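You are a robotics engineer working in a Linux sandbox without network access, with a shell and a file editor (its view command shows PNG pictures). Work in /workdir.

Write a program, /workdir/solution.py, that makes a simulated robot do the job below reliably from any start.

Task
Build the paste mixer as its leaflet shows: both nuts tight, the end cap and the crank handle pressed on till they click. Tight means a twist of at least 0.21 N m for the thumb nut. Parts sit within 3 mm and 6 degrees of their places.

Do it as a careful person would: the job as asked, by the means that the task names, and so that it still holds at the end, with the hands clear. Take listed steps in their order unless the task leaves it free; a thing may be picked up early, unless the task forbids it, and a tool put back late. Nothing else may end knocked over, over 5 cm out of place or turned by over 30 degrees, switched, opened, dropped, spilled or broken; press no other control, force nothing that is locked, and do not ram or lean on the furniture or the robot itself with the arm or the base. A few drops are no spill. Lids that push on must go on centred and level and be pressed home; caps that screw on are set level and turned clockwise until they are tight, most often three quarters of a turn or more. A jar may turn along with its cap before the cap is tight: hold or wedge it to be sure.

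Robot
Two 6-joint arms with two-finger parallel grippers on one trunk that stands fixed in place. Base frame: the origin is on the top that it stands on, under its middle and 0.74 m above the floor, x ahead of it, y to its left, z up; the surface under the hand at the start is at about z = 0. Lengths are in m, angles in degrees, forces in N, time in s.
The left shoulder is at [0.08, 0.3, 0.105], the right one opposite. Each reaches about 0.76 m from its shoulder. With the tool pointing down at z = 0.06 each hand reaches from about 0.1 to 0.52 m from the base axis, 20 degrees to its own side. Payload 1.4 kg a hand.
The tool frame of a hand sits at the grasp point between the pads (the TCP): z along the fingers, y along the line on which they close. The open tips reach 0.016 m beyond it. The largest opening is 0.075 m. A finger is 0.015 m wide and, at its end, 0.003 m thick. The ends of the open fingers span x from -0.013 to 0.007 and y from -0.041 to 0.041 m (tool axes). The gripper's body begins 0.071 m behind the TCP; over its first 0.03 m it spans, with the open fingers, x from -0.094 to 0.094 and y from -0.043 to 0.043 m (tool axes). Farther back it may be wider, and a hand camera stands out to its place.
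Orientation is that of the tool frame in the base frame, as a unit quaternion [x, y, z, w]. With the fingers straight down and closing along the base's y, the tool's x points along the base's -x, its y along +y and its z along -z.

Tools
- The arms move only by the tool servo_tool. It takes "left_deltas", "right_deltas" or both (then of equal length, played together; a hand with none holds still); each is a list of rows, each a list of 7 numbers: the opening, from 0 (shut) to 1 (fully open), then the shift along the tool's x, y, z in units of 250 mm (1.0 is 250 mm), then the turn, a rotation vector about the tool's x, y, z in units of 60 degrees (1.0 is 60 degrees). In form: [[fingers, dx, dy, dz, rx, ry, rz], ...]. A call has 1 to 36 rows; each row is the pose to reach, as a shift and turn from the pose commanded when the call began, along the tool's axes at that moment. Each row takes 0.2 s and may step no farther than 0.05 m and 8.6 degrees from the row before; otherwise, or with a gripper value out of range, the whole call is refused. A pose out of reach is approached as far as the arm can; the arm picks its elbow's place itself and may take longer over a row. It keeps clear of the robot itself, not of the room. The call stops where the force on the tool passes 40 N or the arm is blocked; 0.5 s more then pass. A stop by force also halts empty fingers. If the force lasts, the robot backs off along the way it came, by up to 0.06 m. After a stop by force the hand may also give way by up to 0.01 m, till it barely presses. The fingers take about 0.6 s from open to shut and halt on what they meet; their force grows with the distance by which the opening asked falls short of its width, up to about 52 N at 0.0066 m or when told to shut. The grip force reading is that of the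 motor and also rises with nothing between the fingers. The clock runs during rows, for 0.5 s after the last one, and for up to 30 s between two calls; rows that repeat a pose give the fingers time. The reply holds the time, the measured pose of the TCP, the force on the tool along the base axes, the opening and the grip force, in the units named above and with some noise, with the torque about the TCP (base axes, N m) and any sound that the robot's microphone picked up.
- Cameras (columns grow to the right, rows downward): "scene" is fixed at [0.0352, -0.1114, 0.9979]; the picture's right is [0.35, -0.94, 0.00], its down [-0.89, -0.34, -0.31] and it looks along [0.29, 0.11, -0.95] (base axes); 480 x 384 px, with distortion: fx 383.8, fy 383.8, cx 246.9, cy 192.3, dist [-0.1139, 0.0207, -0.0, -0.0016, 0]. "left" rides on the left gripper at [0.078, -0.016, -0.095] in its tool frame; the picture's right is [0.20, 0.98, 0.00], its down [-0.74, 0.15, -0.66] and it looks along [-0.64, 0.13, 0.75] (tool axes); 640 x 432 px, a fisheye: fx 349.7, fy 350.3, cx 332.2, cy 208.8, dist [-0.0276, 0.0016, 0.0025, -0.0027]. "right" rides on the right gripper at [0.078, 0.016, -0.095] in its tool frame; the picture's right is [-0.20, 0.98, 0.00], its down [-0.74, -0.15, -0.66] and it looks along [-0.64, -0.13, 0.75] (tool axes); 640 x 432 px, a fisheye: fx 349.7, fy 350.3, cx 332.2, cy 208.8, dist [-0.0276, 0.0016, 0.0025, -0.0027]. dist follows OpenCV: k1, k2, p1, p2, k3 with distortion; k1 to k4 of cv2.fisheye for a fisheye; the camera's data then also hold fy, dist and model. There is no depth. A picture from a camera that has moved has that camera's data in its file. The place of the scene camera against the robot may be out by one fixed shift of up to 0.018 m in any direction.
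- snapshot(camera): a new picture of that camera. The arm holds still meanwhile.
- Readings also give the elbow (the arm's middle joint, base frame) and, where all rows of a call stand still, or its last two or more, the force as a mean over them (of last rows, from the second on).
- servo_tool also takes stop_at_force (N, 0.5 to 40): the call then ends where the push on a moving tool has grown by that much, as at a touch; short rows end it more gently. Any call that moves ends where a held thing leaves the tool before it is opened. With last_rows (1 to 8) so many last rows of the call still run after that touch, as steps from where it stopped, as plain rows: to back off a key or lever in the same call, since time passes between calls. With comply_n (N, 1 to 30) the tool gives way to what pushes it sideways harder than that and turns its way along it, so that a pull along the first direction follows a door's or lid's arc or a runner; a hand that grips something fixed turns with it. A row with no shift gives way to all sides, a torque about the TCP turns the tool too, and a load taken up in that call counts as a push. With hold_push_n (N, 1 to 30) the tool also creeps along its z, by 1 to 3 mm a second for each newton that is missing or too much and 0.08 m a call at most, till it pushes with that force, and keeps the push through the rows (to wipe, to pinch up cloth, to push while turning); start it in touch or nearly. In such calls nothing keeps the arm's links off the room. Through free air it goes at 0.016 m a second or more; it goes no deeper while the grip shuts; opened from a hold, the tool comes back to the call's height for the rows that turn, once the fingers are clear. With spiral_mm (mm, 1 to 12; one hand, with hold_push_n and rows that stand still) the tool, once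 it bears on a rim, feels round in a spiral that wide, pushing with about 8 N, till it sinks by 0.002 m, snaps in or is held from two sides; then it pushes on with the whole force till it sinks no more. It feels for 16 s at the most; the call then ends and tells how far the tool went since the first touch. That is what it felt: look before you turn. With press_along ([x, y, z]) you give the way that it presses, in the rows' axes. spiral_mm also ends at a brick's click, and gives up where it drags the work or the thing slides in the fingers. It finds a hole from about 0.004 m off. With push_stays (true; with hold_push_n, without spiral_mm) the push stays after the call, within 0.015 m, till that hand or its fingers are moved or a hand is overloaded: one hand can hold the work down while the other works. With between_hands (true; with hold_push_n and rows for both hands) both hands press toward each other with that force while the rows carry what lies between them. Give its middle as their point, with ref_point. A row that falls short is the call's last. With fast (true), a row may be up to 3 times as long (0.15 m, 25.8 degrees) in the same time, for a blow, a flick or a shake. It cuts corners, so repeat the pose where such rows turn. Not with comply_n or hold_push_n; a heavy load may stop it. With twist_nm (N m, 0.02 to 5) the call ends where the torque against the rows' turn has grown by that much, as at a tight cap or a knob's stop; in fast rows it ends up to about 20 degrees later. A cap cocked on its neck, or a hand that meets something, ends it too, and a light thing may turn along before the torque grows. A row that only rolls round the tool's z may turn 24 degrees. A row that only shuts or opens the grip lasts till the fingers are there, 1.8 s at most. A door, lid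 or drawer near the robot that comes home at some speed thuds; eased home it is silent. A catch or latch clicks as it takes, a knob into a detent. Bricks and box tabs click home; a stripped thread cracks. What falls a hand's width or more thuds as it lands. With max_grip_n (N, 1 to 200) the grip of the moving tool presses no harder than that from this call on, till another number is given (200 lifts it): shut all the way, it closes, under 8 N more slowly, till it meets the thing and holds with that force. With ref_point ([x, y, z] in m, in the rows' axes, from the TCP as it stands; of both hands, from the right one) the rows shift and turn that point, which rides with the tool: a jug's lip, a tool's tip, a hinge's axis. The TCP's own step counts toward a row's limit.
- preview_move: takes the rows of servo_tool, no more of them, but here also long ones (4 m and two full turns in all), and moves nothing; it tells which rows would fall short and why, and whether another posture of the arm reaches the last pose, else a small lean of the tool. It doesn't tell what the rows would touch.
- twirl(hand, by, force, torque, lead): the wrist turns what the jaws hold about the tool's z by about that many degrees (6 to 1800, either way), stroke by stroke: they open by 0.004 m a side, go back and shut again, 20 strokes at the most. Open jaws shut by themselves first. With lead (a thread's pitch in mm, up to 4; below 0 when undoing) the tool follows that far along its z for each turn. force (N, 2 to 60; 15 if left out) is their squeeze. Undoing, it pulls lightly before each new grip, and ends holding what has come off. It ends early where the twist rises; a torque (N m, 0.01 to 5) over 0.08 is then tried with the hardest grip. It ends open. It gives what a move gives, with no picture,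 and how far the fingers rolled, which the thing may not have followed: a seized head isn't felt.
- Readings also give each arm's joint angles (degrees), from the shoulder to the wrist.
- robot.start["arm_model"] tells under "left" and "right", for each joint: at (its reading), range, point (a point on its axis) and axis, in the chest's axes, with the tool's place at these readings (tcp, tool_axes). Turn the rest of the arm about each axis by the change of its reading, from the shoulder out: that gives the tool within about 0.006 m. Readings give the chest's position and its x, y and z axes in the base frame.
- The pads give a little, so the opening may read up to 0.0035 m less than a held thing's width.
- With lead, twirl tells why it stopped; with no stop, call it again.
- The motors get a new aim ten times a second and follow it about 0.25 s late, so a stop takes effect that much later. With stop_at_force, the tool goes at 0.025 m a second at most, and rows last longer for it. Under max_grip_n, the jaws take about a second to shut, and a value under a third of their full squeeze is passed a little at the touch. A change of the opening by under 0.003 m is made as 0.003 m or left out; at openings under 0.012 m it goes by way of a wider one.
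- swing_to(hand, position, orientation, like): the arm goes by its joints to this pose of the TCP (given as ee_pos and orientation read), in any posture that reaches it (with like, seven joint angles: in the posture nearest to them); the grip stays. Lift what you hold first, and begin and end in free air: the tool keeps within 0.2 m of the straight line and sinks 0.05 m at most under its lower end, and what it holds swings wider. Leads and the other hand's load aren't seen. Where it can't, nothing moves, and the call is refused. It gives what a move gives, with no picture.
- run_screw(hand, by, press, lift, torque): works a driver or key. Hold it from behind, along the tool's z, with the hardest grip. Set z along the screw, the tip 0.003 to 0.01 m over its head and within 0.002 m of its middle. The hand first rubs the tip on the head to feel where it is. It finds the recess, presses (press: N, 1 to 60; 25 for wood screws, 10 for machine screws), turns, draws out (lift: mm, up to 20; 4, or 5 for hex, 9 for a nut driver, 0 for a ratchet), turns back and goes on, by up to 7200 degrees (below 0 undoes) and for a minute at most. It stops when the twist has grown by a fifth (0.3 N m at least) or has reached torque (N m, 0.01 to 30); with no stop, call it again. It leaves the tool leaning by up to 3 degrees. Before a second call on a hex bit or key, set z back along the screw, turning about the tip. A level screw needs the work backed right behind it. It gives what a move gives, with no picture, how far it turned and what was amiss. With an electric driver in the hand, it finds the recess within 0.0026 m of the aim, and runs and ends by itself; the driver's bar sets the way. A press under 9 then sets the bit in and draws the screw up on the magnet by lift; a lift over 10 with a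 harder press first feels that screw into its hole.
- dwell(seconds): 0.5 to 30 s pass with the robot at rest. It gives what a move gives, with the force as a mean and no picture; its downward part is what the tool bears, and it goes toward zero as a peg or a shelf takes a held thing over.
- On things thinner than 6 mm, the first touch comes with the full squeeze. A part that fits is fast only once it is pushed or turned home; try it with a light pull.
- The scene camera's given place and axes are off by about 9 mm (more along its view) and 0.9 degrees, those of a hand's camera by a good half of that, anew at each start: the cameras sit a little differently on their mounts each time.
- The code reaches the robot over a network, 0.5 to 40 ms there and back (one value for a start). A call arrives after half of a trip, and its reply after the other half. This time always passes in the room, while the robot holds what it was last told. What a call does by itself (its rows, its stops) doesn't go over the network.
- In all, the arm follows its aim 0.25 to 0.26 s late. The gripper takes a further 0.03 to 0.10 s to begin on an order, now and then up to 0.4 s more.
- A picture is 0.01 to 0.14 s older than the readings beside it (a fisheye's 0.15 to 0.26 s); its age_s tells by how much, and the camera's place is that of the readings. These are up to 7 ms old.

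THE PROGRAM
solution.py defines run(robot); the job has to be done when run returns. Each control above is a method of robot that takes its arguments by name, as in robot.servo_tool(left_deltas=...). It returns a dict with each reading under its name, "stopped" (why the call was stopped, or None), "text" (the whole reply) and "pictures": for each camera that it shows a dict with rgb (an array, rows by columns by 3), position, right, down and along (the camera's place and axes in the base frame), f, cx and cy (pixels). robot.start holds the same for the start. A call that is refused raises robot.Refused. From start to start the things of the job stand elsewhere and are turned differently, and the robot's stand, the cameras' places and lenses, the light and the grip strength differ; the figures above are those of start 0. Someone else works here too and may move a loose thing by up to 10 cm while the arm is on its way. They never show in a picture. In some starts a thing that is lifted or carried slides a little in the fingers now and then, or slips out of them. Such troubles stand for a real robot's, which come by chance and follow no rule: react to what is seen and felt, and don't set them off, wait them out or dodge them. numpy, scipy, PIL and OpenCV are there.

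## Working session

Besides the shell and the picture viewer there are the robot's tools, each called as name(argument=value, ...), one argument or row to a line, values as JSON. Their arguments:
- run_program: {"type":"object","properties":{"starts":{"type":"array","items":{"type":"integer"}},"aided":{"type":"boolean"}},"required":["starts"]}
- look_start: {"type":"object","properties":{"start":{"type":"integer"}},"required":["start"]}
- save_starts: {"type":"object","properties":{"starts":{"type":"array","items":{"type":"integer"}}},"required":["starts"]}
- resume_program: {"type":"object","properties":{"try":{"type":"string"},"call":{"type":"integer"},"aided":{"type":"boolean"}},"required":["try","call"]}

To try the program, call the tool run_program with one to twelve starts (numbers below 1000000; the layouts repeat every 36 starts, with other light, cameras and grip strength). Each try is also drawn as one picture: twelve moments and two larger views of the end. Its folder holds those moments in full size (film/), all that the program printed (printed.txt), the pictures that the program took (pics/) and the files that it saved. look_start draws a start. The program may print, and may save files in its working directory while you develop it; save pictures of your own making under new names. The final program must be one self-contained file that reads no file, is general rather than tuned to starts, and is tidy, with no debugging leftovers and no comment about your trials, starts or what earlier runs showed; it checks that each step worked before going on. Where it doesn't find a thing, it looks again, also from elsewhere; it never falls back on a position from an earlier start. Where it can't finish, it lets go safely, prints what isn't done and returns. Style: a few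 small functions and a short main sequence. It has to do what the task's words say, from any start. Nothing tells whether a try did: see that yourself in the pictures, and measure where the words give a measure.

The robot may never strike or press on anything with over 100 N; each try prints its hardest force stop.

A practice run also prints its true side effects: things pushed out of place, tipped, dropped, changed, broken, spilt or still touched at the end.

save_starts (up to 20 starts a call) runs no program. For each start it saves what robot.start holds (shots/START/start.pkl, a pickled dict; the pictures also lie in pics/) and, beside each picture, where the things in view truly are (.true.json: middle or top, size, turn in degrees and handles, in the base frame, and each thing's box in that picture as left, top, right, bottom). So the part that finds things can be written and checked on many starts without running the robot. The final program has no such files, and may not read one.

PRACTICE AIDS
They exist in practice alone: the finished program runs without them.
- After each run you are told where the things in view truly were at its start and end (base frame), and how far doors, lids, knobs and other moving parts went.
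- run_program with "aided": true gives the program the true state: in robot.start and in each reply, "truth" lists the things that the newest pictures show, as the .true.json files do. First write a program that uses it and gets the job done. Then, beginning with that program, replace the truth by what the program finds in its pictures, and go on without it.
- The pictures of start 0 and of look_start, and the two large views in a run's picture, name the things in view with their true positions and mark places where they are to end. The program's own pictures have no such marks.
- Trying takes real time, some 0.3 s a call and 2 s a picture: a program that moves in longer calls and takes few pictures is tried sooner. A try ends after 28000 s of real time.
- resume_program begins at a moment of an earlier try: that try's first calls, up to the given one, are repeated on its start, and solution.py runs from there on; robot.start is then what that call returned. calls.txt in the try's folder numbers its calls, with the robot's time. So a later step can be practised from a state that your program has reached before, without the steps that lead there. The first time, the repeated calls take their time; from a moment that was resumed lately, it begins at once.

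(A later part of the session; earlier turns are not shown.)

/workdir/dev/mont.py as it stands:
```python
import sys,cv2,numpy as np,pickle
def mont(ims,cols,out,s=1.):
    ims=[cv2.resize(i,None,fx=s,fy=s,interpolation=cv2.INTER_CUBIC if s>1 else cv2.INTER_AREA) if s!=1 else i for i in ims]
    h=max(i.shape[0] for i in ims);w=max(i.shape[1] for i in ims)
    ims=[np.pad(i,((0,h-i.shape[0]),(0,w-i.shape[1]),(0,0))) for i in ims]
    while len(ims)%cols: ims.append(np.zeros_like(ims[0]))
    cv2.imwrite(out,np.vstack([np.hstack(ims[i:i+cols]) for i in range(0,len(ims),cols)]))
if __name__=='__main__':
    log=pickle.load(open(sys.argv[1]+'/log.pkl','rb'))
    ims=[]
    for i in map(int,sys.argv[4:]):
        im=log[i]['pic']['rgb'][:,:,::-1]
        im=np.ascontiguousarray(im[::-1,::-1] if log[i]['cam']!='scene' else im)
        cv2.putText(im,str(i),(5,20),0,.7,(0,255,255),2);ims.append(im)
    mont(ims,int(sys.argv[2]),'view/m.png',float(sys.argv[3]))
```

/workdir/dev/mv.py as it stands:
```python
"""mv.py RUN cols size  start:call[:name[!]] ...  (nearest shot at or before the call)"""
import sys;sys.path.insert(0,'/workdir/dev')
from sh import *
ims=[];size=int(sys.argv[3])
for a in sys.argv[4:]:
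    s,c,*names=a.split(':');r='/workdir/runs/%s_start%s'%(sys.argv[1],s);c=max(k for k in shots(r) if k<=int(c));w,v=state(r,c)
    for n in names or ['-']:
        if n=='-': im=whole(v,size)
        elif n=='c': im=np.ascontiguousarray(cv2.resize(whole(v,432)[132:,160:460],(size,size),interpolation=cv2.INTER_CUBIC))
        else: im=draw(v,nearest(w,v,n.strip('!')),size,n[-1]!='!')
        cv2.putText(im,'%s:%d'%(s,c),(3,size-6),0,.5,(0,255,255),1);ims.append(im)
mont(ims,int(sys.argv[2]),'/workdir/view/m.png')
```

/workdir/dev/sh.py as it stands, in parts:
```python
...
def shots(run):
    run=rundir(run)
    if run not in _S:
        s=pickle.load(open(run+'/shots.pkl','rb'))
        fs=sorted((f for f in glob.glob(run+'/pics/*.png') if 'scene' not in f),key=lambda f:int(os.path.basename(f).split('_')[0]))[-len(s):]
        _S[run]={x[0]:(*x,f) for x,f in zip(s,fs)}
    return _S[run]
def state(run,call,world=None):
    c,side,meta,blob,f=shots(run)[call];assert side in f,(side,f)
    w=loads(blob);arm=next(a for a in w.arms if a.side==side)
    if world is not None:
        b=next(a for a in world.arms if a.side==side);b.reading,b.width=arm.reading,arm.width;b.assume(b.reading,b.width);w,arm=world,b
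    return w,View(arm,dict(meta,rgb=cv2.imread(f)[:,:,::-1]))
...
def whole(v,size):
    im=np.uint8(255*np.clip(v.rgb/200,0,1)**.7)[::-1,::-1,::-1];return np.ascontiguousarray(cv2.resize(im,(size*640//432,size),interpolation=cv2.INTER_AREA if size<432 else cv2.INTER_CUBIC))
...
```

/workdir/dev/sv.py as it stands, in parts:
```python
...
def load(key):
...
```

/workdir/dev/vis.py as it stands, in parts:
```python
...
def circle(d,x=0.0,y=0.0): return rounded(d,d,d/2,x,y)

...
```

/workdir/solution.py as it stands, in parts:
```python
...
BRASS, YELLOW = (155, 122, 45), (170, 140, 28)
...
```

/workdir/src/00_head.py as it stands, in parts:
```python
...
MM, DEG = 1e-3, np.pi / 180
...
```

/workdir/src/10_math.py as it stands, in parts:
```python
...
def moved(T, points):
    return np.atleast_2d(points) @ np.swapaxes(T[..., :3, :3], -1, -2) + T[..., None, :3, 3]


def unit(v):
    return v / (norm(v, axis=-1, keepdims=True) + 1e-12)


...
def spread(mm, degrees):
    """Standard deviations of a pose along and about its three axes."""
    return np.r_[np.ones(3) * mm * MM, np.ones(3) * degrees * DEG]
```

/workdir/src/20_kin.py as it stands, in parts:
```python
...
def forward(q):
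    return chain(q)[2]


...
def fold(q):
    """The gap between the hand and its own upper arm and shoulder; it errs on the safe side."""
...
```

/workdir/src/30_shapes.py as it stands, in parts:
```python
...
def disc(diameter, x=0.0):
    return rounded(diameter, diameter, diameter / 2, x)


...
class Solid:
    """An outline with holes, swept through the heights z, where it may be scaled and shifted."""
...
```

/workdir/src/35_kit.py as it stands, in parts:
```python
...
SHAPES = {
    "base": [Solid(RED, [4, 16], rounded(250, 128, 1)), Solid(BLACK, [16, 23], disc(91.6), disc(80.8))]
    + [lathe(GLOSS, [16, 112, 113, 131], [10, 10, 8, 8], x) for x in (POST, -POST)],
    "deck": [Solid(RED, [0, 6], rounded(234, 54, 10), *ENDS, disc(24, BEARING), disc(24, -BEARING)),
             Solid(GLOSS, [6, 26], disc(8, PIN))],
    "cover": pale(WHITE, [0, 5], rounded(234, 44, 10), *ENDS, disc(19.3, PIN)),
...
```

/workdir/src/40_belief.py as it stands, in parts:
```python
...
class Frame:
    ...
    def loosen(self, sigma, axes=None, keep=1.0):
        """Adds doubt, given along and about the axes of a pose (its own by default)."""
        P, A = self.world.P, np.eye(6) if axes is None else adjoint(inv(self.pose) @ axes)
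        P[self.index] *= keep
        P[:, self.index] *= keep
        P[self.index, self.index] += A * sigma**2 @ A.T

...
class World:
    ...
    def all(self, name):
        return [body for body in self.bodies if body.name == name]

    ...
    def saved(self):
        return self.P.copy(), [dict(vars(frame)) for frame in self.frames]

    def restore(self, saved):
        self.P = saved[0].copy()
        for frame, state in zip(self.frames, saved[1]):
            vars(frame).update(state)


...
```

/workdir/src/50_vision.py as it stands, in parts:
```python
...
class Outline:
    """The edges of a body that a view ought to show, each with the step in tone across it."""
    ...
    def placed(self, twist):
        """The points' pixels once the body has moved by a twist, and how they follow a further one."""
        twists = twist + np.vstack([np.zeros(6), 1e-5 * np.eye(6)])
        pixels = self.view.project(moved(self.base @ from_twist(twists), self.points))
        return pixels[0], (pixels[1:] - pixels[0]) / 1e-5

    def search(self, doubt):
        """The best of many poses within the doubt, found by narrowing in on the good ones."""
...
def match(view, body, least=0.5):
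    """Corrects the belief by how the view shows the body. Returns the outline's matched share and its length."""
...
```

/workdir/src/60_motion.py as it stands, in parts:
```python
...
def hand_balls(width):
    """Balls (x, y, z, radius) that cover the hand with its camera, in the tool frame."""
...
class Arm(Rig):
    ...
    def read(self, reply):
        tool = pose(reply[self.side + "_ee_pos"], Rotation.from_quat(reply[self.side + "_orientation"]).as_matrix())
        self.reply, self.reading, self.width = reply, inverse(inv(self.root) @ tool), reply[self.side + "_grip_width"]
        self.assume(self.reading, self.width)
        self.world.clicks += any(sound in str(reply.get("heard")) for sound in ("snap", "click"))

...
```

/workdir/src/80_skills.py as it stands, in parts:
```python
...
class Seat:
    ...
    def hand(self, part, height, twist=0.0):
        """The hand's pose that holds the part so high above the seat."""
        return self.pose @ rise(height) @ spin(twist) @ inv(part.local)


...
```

```bash
cd /workdir && cat > /tmp/a.py <<'E'
import sys;sys.path.insert(0,'/workdir/dev')
from sh import *
import re
R=[];G=[];B=[]
alt={'tube':SHAPES['bush']}
for nm,side in (('brown',(115,72,25)),('gloss',None),('dark',(100,50,15))):
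    alt[nm]=[Solid(BRASS,[7.9,8],disc(18),disc(9)),Solid(side,[0,7.9],disc(18))]
for s in map(int,sys.argv[1:]):
    r='/workdir/runs/023_start%d'%s;txt=open(r+'/out.txt').read()
    p={x[0]:x for x in pickle.load(open(r+'/plays.pkl','rb'))}
    for c,n in re.findall(r'\[(\d+)\] gripped (\w+)',txt):
        a=p[max(k for k in p if k<int(c))];G.append((round(norm((forward(a[2])-forward(a[3]))[:3,3])/MM,1),n,s,c))
    c0,c4,c5=[int(re.search(r'\[(\d+)\] === STEP %d '%k,txt)[1]) for k in (0,4,5)]
    for c in shots(r):
        if c>c0:
            w,v=state(r,c)
            if c4<c<=c5:
                b=w.all('bush')[0];o=[]
                for nm,so in alt.items():
                    sv=w.saved();b.solids=so;b.loosen(spread(.5,.5));o.append(round(match(v,b)[0],2));w.restore(sv)
                B.append(o)
            R.append((*match(v,w.all('base')[0]),s,c))
R=np.array(R);print('grip lag',sorted(G)[-6:],np.median([g[0] for g in G]))
for lo,hi in((25,150),(150,300),(300,500),(500,5000)):
    m=R[(R[:,1]>lo)&(R[:,1]<=hi)];print(lo,hi,len(m),np.percentile(m[:,0],[5,25,50]),m[np.argsort(m[:,0])[:4]].round(2).tolist())
print(np.array(B).T)
E
(python3 /tmp/a.py 0 1 6 7 > /tmp/o1 2>&1 & python3 /tmp/a.py 3 8 9 >/tmp/o2 2>&1; wait; cat /tmp/o1 /tmp/o2)
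```

```text
grip lag [(4.4, 'drive', 7, '724'), (4.4, 'small', 1, '946'), (4.5, 'drive', 1, '585'), (4.8, 'beater', 1, '521'), (13.9, 'crank', 0, '849'), (33.0, 'cap', 0, '905')] 2.45
25 150 162 [0.48 0.9  0.98] [[0.0, 88.88, 0.0, 197.0], [0.05, 118.52, 0.0, 194.0], [0.22, 55.2, 1.0, 580.0], [0.3, 147.24, 6.0, 256.0]]
150 300 218 [0.71 0.86 0.94] [[0.2, 150.19, 0.0, 200.0], [0.36, 222.27, 0.0, 587.0], [0.43, 156.14, 1.0, 1499.0], [0.52, 171.49, 1.0, 1271.0]]
300 500 211 [0.7  0.84 0.92] [[0.26, 436.67, 0.0, 401.0], [0.41, 443.66, 6.0, 295.0], [0.53, 467.04, 7.0, 297.0], [0.62, 435.83, 1.0, 308.0]]
500 5000 148 [0.52 0.74 0.8 ] [[0.07, 661.87, 0.0, 904.0], [0.11, 779.7, 7.0, 120.0], [0.17, 601.89, 6.0, 326.0], [0.33, 657.69, 7.0, 282.0]]
[[0.87 0.92 0.92 0.84 0.73 0.68 0.2  0.77 0.79 0.76 0.66 0.67 0.69 0.41 0.81 0.7  0.75 0.67 0.51 0.58 0.34 0.79 0.7  0.68 0.62 0.55 0.61 0.28]
 [0.77 0.8  0.8  0.7  0.76 0.75 0.67 0.66 0.67 0.69 0.63 0.73 0.85 0.76 0.8  0.7  0.71 0.61 0.78 0.84 0.65 0.66 0.64 0.64 0.61 0.73 0.82 0.63]
 [0.54 0.33 0.62 0.39 0.41 0.37 0.71 0.82 0.79 0.78 0.51 0.67 0.77 0.9  0.79 0.52 0.43 0.59 0.47 0.54 0.7  0.84 0.52 0.59 0.52 0.51 0.6  0.57]
 [0.7  0.74 0.71 0.7  0.76 0.77 0.77 0.64 0.67 0.64 0.6  0.72 0.86 0.88 0.78 0.67 0.7  0.61 0.79 0.8  0.81 0.67 0.66 0.64 0.61 0.68 0.77 0.78]]
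grip lag [(3.7, 'handle', 9, '809'), (3.8, 'crank', 9, '729'), (4.3, 'bush', 8, '299'), (4.3, 'crank', 3, '917'), (7.8, 'beater', 3, '369'), (20.1, 'deck', 3, '245')] 2.1
25 150 56 [0.58 0.9  0.99] [[0.33, 131.57, 3.0, 258.0], [0.45, 97.49, 9.0, 238.0], [0.57, 32.99, 3.0, 276.0], [0.59, 138.19, 3.0, 478.0]]
150 300 94 [0.57 0.79 0.89] [[0.36, 156.88, 8.0, 258.0], [0.45, 292.96, 3.0, 313.0], [0.45, 231.97, 8.0, 293.0], [0.53, 200.45, 9.0, 229.0]]
300 500 70 [0.47 0.72 0.84] [[0.36, 455.98, 3.0, 361.0], [0.37, 475.26, 3.0, 308.0], [0.39, 444.07, 8.0, 322.0], [0.42, 466.39, 9.0, 358.0]]
500 5000 63 [0.43 0.71 0.77] [[0.0, 509.05, 3.0, 316.0], [0.37, 938.46, 3.0, 201.0], [0.39, 504.99, 3.0, 306.0], [0.42, 674.07, 8.0, 128.0]]
[[0.71 0.7  0.8  0.85 0.66 0.8  0.34 0.71 0.65 0.64 0.82 0.73 0.66 0.35 0.79 0.8  0.89 0.88 0.72 0.85 0.3 ]
 [0.67 0.66 0.7  0.73 0.81 0.85 0.68 0.67 0.55 0.52 0.74 0.82 0.81 0.74 0.7  0.73 0.69 0.76 0.8  0.8  0.67]
 [0.76 0.71 0.79 0.3  0.44 0.35 0.68 0.67 0.3  0.41 0.46 0.36 0.39 0.75 0.64 0.48 0.47 0.41 0.46 0.41 0.68]
 [0.67 0.67 0.68 0.7  0.82 0.84 0.76 0.64 0.51 0.41 0.72 0.78 0.77 0.81 0.7  0.74 0.7  0.76 0.81 0.8  0.74]]
```

```bash
cd /workdir && cat > /tmp/a.py <<'E'
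import sys;sys.path.insert(0,'/workdir/dev')
from sh import *
for s,c in((3,245),(0,849),(0,905),(3,369)):
    r='/workdir/runs/023_start%d'%s
    p={x[0]:x for x in pickle.load(open(r+'/plays.pkl','rb'))}
    for k in sorted(k for k in p if c-14<k<c):
        a=p[k];print('   ',k,a[1],'lag',(forward(a[3])-forward(a[2]))[:3,3]/MM,'dq',(a[3]-a[2])/DEG,'F',a[4])
    w,v=state(r,c-1);arm=v.arm;T=arm.hand.pose;print(s,c,'hand',T[:3,3],'down in tool',-T[2,:3],'q',arm.reading/DEG,'fold',fold(arm.reading))
    balls=hand_balls(arm.width);out=[]
    for b in w.bodies:
        if b.known and b not in (arm.hand,*arm.fingers):
            P=moved(inv(T)@b.pose,np.vstack([so.points for so in b.solids]));d=norm(P[:,None]-balls[:,:3],axis=2)-balls[:,3];i=d.min(1).argmin()
            out.append((round(d.min()/MM,1),b.name,(P[i]/MM).round()))
    print(sorted(out,key=lambda o:o[0])[:5],'table',((moved(T,balls[:,:3])[:,2]-balls[:,3])[:18].min()/MM))
E
python3 /tmp/a.py
```

```text
    232 left lag [0.16 1.5  0.58] dq [ 0.36 -0.28  0.19 -0.33  0.16  0.42] F [ 1.    0.3   0.5  -0.03  0.01 -0.02]
    234 left lag [0.94 1.49 1.26] dq [ 0.28 -0.24 -0.   -0.22  0.03  0.28] F [ 0.1  -0.7   1.9  -0.02  0.06  0.  ]
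    236 left lag [0.68 0.89 5.04] dq [ 0.21 -0.5  -0.61  0.79  0.1   0.19] F [-0.5   0.9   3.3  -0.1  -0.04  0.01]
    237 left lag [0.95 1.13 7.23] dq [ 0.29 -0.88 -0.67  0.9   0.16  0.37] F [ 1.1   0.7   5.3  -0.05 -0.08 -0.06]
    238 left lag [1.39 1.57 9.38] dq [ 0.4  -1.16 -0.85  1.1   0.22  0.53] F [ 0.4   0.2   7.4  -0.1  -0.12 -0.05]
    239 left lag [ 2.    1.66 11.43] dq [ 0.17 -1.36 -1.06  1.39 -0.24  0.33] F [-1.4   1.2   8.3  -0.06 -0.13 -0.03]
    240 left lag [ 2.52  2.2  13.46] dq [ 0.16 -1.61 -1.23  1.6  -0.44  0.36] F [-0.4   0.1   9.8  -0.08 -0.24 -0.01]
    241 left lag [ 3.15  3.09 15.34] dq [ 0.21 -1.82 -1.4   1.79 -0.64  0.29] F [-2.    0.3   8.2   0.   -0.31 -0.03]
    242 left lag [ 4.01  3.23 16.65] dq [ 0.13 -1.92 -1.59  1.92 -0.84  0.16] F [-1.1   0.8  10.6  -0.14 -0.23 -0.02]
    243 left lag [ 5.12  3.44 19.11] dq [ 0.06 -2.52 -1.42  1.68 -1.04  0.14] F [-6.4  -0.6  11.6   0.01 -0.35 -0.1 ]
3 245 hand [0.39 0.32 0.03] down in tool [0.35 0.02 0.94] q [  0.25  12.02 113.04  52.98 -21.6  -89.95] fold 0.14560930678118456
[(4.2, 'deck', array([ 6., 28., 15.])), (41.2, 'cover', array([  6., -78.,  12.])), (65.0, 'obstacle', array([137., -11., -33.])), (89.1, 'long sleeve', array([ 197.,   18., -121.])), (92.2, 'base', array([ 194.,   18., -145.]))] table 73.6151286935188
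    836 right lag [ 2.36  0.48 -0.44] dq [-0.08 -0.05 -0.26 -0.29 -0.01  0.11] F [ 0.5   0.3   1.1   0.    0.07 -0.02]
    838 right lag [ 1.86  0.51 -0.16] dq [ 0.11  0.14 -0.35 -0.04  0.09  0.14] F [-1.6  -0.2  -1.2   0.03 -0.02  0.02]
    840 right lag [0.63 0.4  2.94] dq [ 0.06 -0.37 -0.4   0.69  0.01  0.19] F [-0.4   0.    2.5   0.08 -0.21  0.01]
    841 right lag [0.37 0.4  4.42] dq [ 0.05 -0.43 -0.58  1.13 -0.01  0.23] F [-0.2  -0.3   2.9   0.05 -0.22  0.01]
    842 right lag [-1.    1.    6.09] dq [ 0.23 -0.47 -0.65  1.64 -0.26 -0.11] F [-0.2  -1.2   4.6   0.1  -0.22  0.03]
    843 right lag [-2.67  1.16  7.56] dq [-0.12 -0.46 -0.58  2.11 -0.78 -0.34] F [ 0.8   0.3   4.4   0.14 -0.32  0.01]
    844 right lag [-4.11  1.71  8.84] dq [-0.05 -0.51 -0.56  2.51 -1.02 -0.31] F [-0.7   0.6   3.7   0.13 -0.28 -0.01]
    845 right lag [-4.02  2.11  9.03] dq [ 0.02 -0.5  -0.62  2.55 -1.11 -0.35] F [ 0.6   0.2   4.9   0.21 -0.39 -0.03]
    846 right lag [-3.91  2.69  9.15] dq [-0.02 -0.53 -0.63  2.54 -1.37 -0.5 ] F [ 0.8  -0.5   5.1   0.22 -0.34 -0.03]
    847 right lag [-6.48  2.16 12.08] dq [ 0.01 -0.72 -0.61  3.44 -1.34 -0.42] F [ 2.6   0.5   6.2   0.18 -0.46 -0.06]
0 849 hand [ 0.18 -0.25  0.02] down in tool [-0.53  0.    0.85] q [ 13.11  16.69 125.4   71.45  -6.49  10.56] fold -0.022530977782666856
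[(2.1, 'handle', array([-47.,  29., -27.])), (4.8, 'crank', array([-8., 11., 10.])), (36.2, 'obstacle', array([134., -31., -77.])), (119.3, 'obstacle', array([ -75., -167.,  -34.])), (142.8, 'stand', array([-216.,   71., -170.]))] table 28.899456369609638
    892 right lag [0.76 0.02 1.18] dq [-0.04 -0.21  0.11 -0.26  0.07 -0.06] F [0.   0.1  1.1  0.   0.06 0.  ]
    894 right lag [1.73 1.53 1.94] dq [ 0.05  0.05 -0.36 -0.06  0.11 -0.05] F [-1.2  -1.    1.    0.25 -0.12  0.06]
    896 right lag [ 2.94  3.63 10.6 ] dq [-0.08 -1.23 -0.47 -0.03 -0.38  0.21] F [-4.5  -4.7   4.    0.56 -0.16  0.1 ]
    897 right lag [ 4.76  6.01 15.43] dq [-0.12 -1.81 -0.48 -0.56 -0.65  0.19] F [-6.5  -8.3   7.6   1.08 -0.57  0.21]
    898 right lag [ 6.69  8.5  19.69] dq [-0.31 -2.36 -0.29 -1.45 -1.31  0.05] F [-4.2  -6.5   8.5   1.14 -0.54  0.21]
    899 right lag [ 7.67 10.25 22.43] dq [-0.41 -2.57 -0.59 -1.37 -1.73  0.08] F [-6.4  -8.6   7.8   1.34 -0.66  0.28]
    900 right lag [ 8.49 11.36 23.96] dq [-0.45 -2.66 -0.75 -1.42 -1.93  0.04] F [-5.5  -8.3  10.6   1.43 -0.65  0.3 ]
    901 right lag [ 9.85 12.43 25.15] dq [-0.6  -2.7  -0.8  -1.76 -2.23 -0.01] F [-5.1  -6.7   9.    1.36 -0.62  0.28]
    902 right lag [11.49 13.34 25.82] dq [-0.55 -2.7  -0.72 -2.36 -1.91  0.11] F [-5.6  -8.2   8.2   1.13 -0.32  0.23]
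    903 right lag [11.71 13.41 27.77] dq [-0.63 -2.97 -0.9  -2.   -2.06  0.11] F [ -6.7  -10.3    9.9    1.55  -0.74   0.34]
0 905 hand [ 0.34 -0.03  0.03] down in tool [ 0.67 -0.01  0.74] q [ 42.34   5.28 129.69   3.82  -3.7    0.69] fold 0.10437931207431458
[(5.9, 'cap', array([ 9., -9., 16.])), (7.6, 'crank', array([-100.,   39.,  -62.])), (10.5, 'nut', array([-87.,  38., -51.])), (14.1, 'cover', array([-74.,  43., -44.])), (18.3, 'base', array([-97.,  41., -47.]))] table 27.820978010708227
    356 right lag [-0.86  0.09 -2.28] dq [0.26 0.16 0.4  0.08 0.43 0.55] F [ 1.3   2.9  -3.6  -0.01  0.   -0.08]
    357 left lag [-0.21  3.58  1.3 ] dq [ 0.05 -0.68  0.69  0.14 -0.14  0.15] F [-1.4   4.6  -1.    0.02  0.06 -0.05]
    358 left lag [0.82 1.73 2.66] dq [ 0.2  -0.54  0.16  0.23  0.05  0.3 ] F [ 0.4   0.5   0.8   0.01 -0.03 -0.01]
    360 left lag [0.35 1.23 0.91] dq [ 0.11 -0.43  0.42 -0.17  0.06  0.3 ] F [ 0.6  -2.5   1.5   0.07  0.01  0.  ]
    362 left lag [-0.06  1.13  4.54] dq [ 0.15 -0.66 -0.07  0.54  0.29  0.26] F [ 0.1   0.4   1.7   0.03 -0.01  0.02]
    363 left lag [-0.29  1.68  4.1 ] dq [ 0.24 -0.78  0.24  0.31  0.53  0.39] F [0.   1.1  1.1  0.07 0.05 0.01]
    364 left lag [-1.12  1.75  4.32] dq [ 0.14 -0.89  0.36  0.28  0.55  0.23] F [-1.6   5.    1.7  -0.05  0.09 -0.04]
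    365 left lag [-1.21  2.06  5.08] dq [ 0.2  -1.06  0.44  0.32  0.67  0.18] F [-0.1   2.    1.    0.05  0.    0.02]
    366 left lag [-1.69  1.97  5.55] dq [ 0.15 -1.06  0.34  0.47  0.71  0.07] F [-0.8  2.6  1.1  0.   0.   0. ]
    367 left lag [-1.86  1.87  7.35] dq [ 0.13 -1.17  0.07  0.84  0.71  0.04] F [ 1.    1.2   2.7   0.04  0.01 -0.04]
3 369 hand [ 0.14 -0.04  0.03] down in tool [-0.  0.  1.] q [-73.8   27.12  92.21  59.56   0.16 -42.23] fold 0.15001940078243664
[(-1.8, 'beater', array([-11.,  13.,   4.])), (9.9, 'obstacle', array([ 116.,  -26., -104.])), (45.1, 'short sleeve', array([-83.,  26.,  -2.])), (77.5, 'bowl', array([-137.,  100.,  -36.])), (93.8, 'deck', array([-173.,   93.,  -50.]))] table 88.48785213040003
```

```bash
cd /workdir && cat > /tmp/a.py <<'E'
import sys;sys.path.insert(0,'/workdir/dev')
from sh import *
r='/workdir/runs/023_start0';p={x[0]:x for x in pickle.load(open(r+'/plays.pkl','rb'))};ims=[]
for c in (893,895,904):
    w,v=state(r,c);arm=v.arm;T=arm.hand.pose
    W=np.mean([p[k][4] for k in range(897,904)],0);F,M=T[:3,:3].T@W[:3],T[:3,:3].T@W[3:];print('line',np.cross(F,M)/(F@F)/MM,unit(F))
    balls=hand_balls(arm.width);out=[]
    im=whole(v,432)
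    for b in w.bodies:
        if b.known and b.fitted:
            P=moved(inv(T)@b.pose,np.vstack([so.points for so in b.solids]));d=norm(P[:,None]-balls[:,:3],axis=2)-balls[:,3];i=d.min(1).argmin()
            out.append((round(d.min()/MM,1),b.name,(P[i]/MM).round()))
            o=Outline(v,b)
            if o.length:
                for u in o.placed(np.zeros(6))[0]:cv2.circle(im,(int(639.5-u[0]),int(431.5-u[1])),1,(0,255,0),-1)
    ims.append(im);print(sorted(out,key=lambda o:o[0])[:4])
mont(ims,2,'/workdir/view/m.png')
E
python3 /tmp/a.py
```

```text
line [-99.4   39.47 -18.68] [ 0.13 -0.13 -0.98]
[(15.9, 'crank', array([-104.,   41.,  -54.])), (20.0, 'cover', array([-60.,  43., -24.])), (20.5, 'nut', array([-70.,  39., -28.])), (26.3, 'short sleeve', array([-65.,  39., -14.]))]
line [-99.46  39.35 -18.63] [ 0.13 -0.13 -0.98]
[(7.0, 'crank', array([-98.,  40., -62.])), (11.0, 'nut', array([-86.,  38., -50.])), (14.5, 'cover', array([-73.,  43., -43.])), (18.3, 'base', array([-96.,  41., -47.]))]
line [-99.87  39.79 -15.19] [ 0.1  -0.12 -0.99]
[(7.6, 'crank', array([-100.,   39.,  -62.])), (10.5, 'nut', array([-87.,  38., -51.])), (14.1, 'cover', array([-74.,  43., -44.])), (18.3, 'base', array([-97.,  41., -47.]))]
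```

View /workdir/view/m.png

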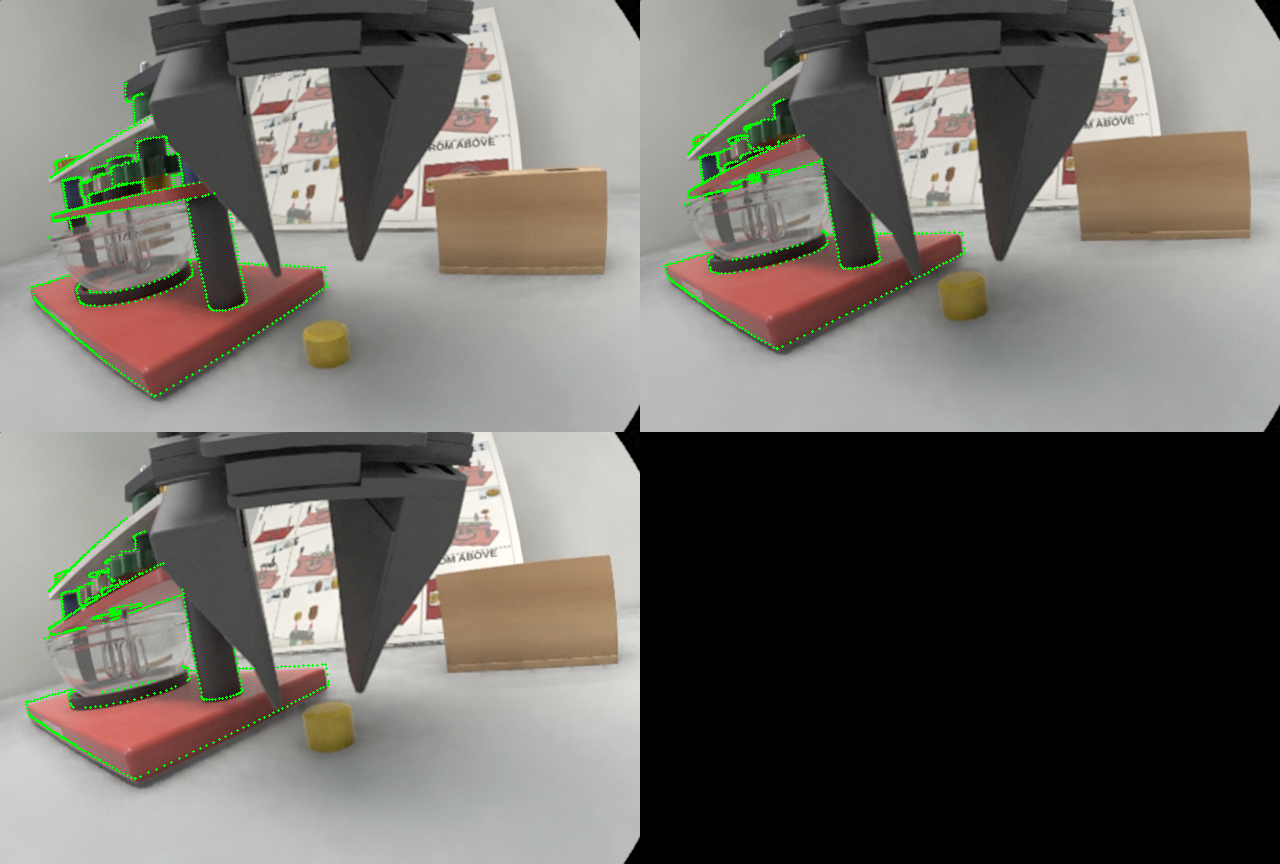

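```bash
cd /workdir && cat >> dev/sh.py <<'E'
def overlay(w,v,names=None):
    im=whole(v,432)
    for b in w.bodies:
        if b.known and (b.fitted or b is v.arm.load if names is None else b.name in names):
            o=Outline(v,b)
            if o.length:
                for u in o.placed(np.zeros(6))[0]:cv2.circle(im,(int(639.5-u[0]),int(431.5-u[1])),0 if b.name!='base' else 1,(0,255,0),-1)
    return im
E
sed -i "s/        elif n=='c':/        elif n=='o': im=cv2.resize(overlay(w,v),(size*640\/\/432,size),interpolation=cv2.INTER_AREA)\n        elif n=='c':/" dev/mv.py; python3 dev/mv.py 023 3 324 3:316:o 7:120:o 6:326:o 0:401:o 7:282:o 3:201:o
```

```text
(no output)
```

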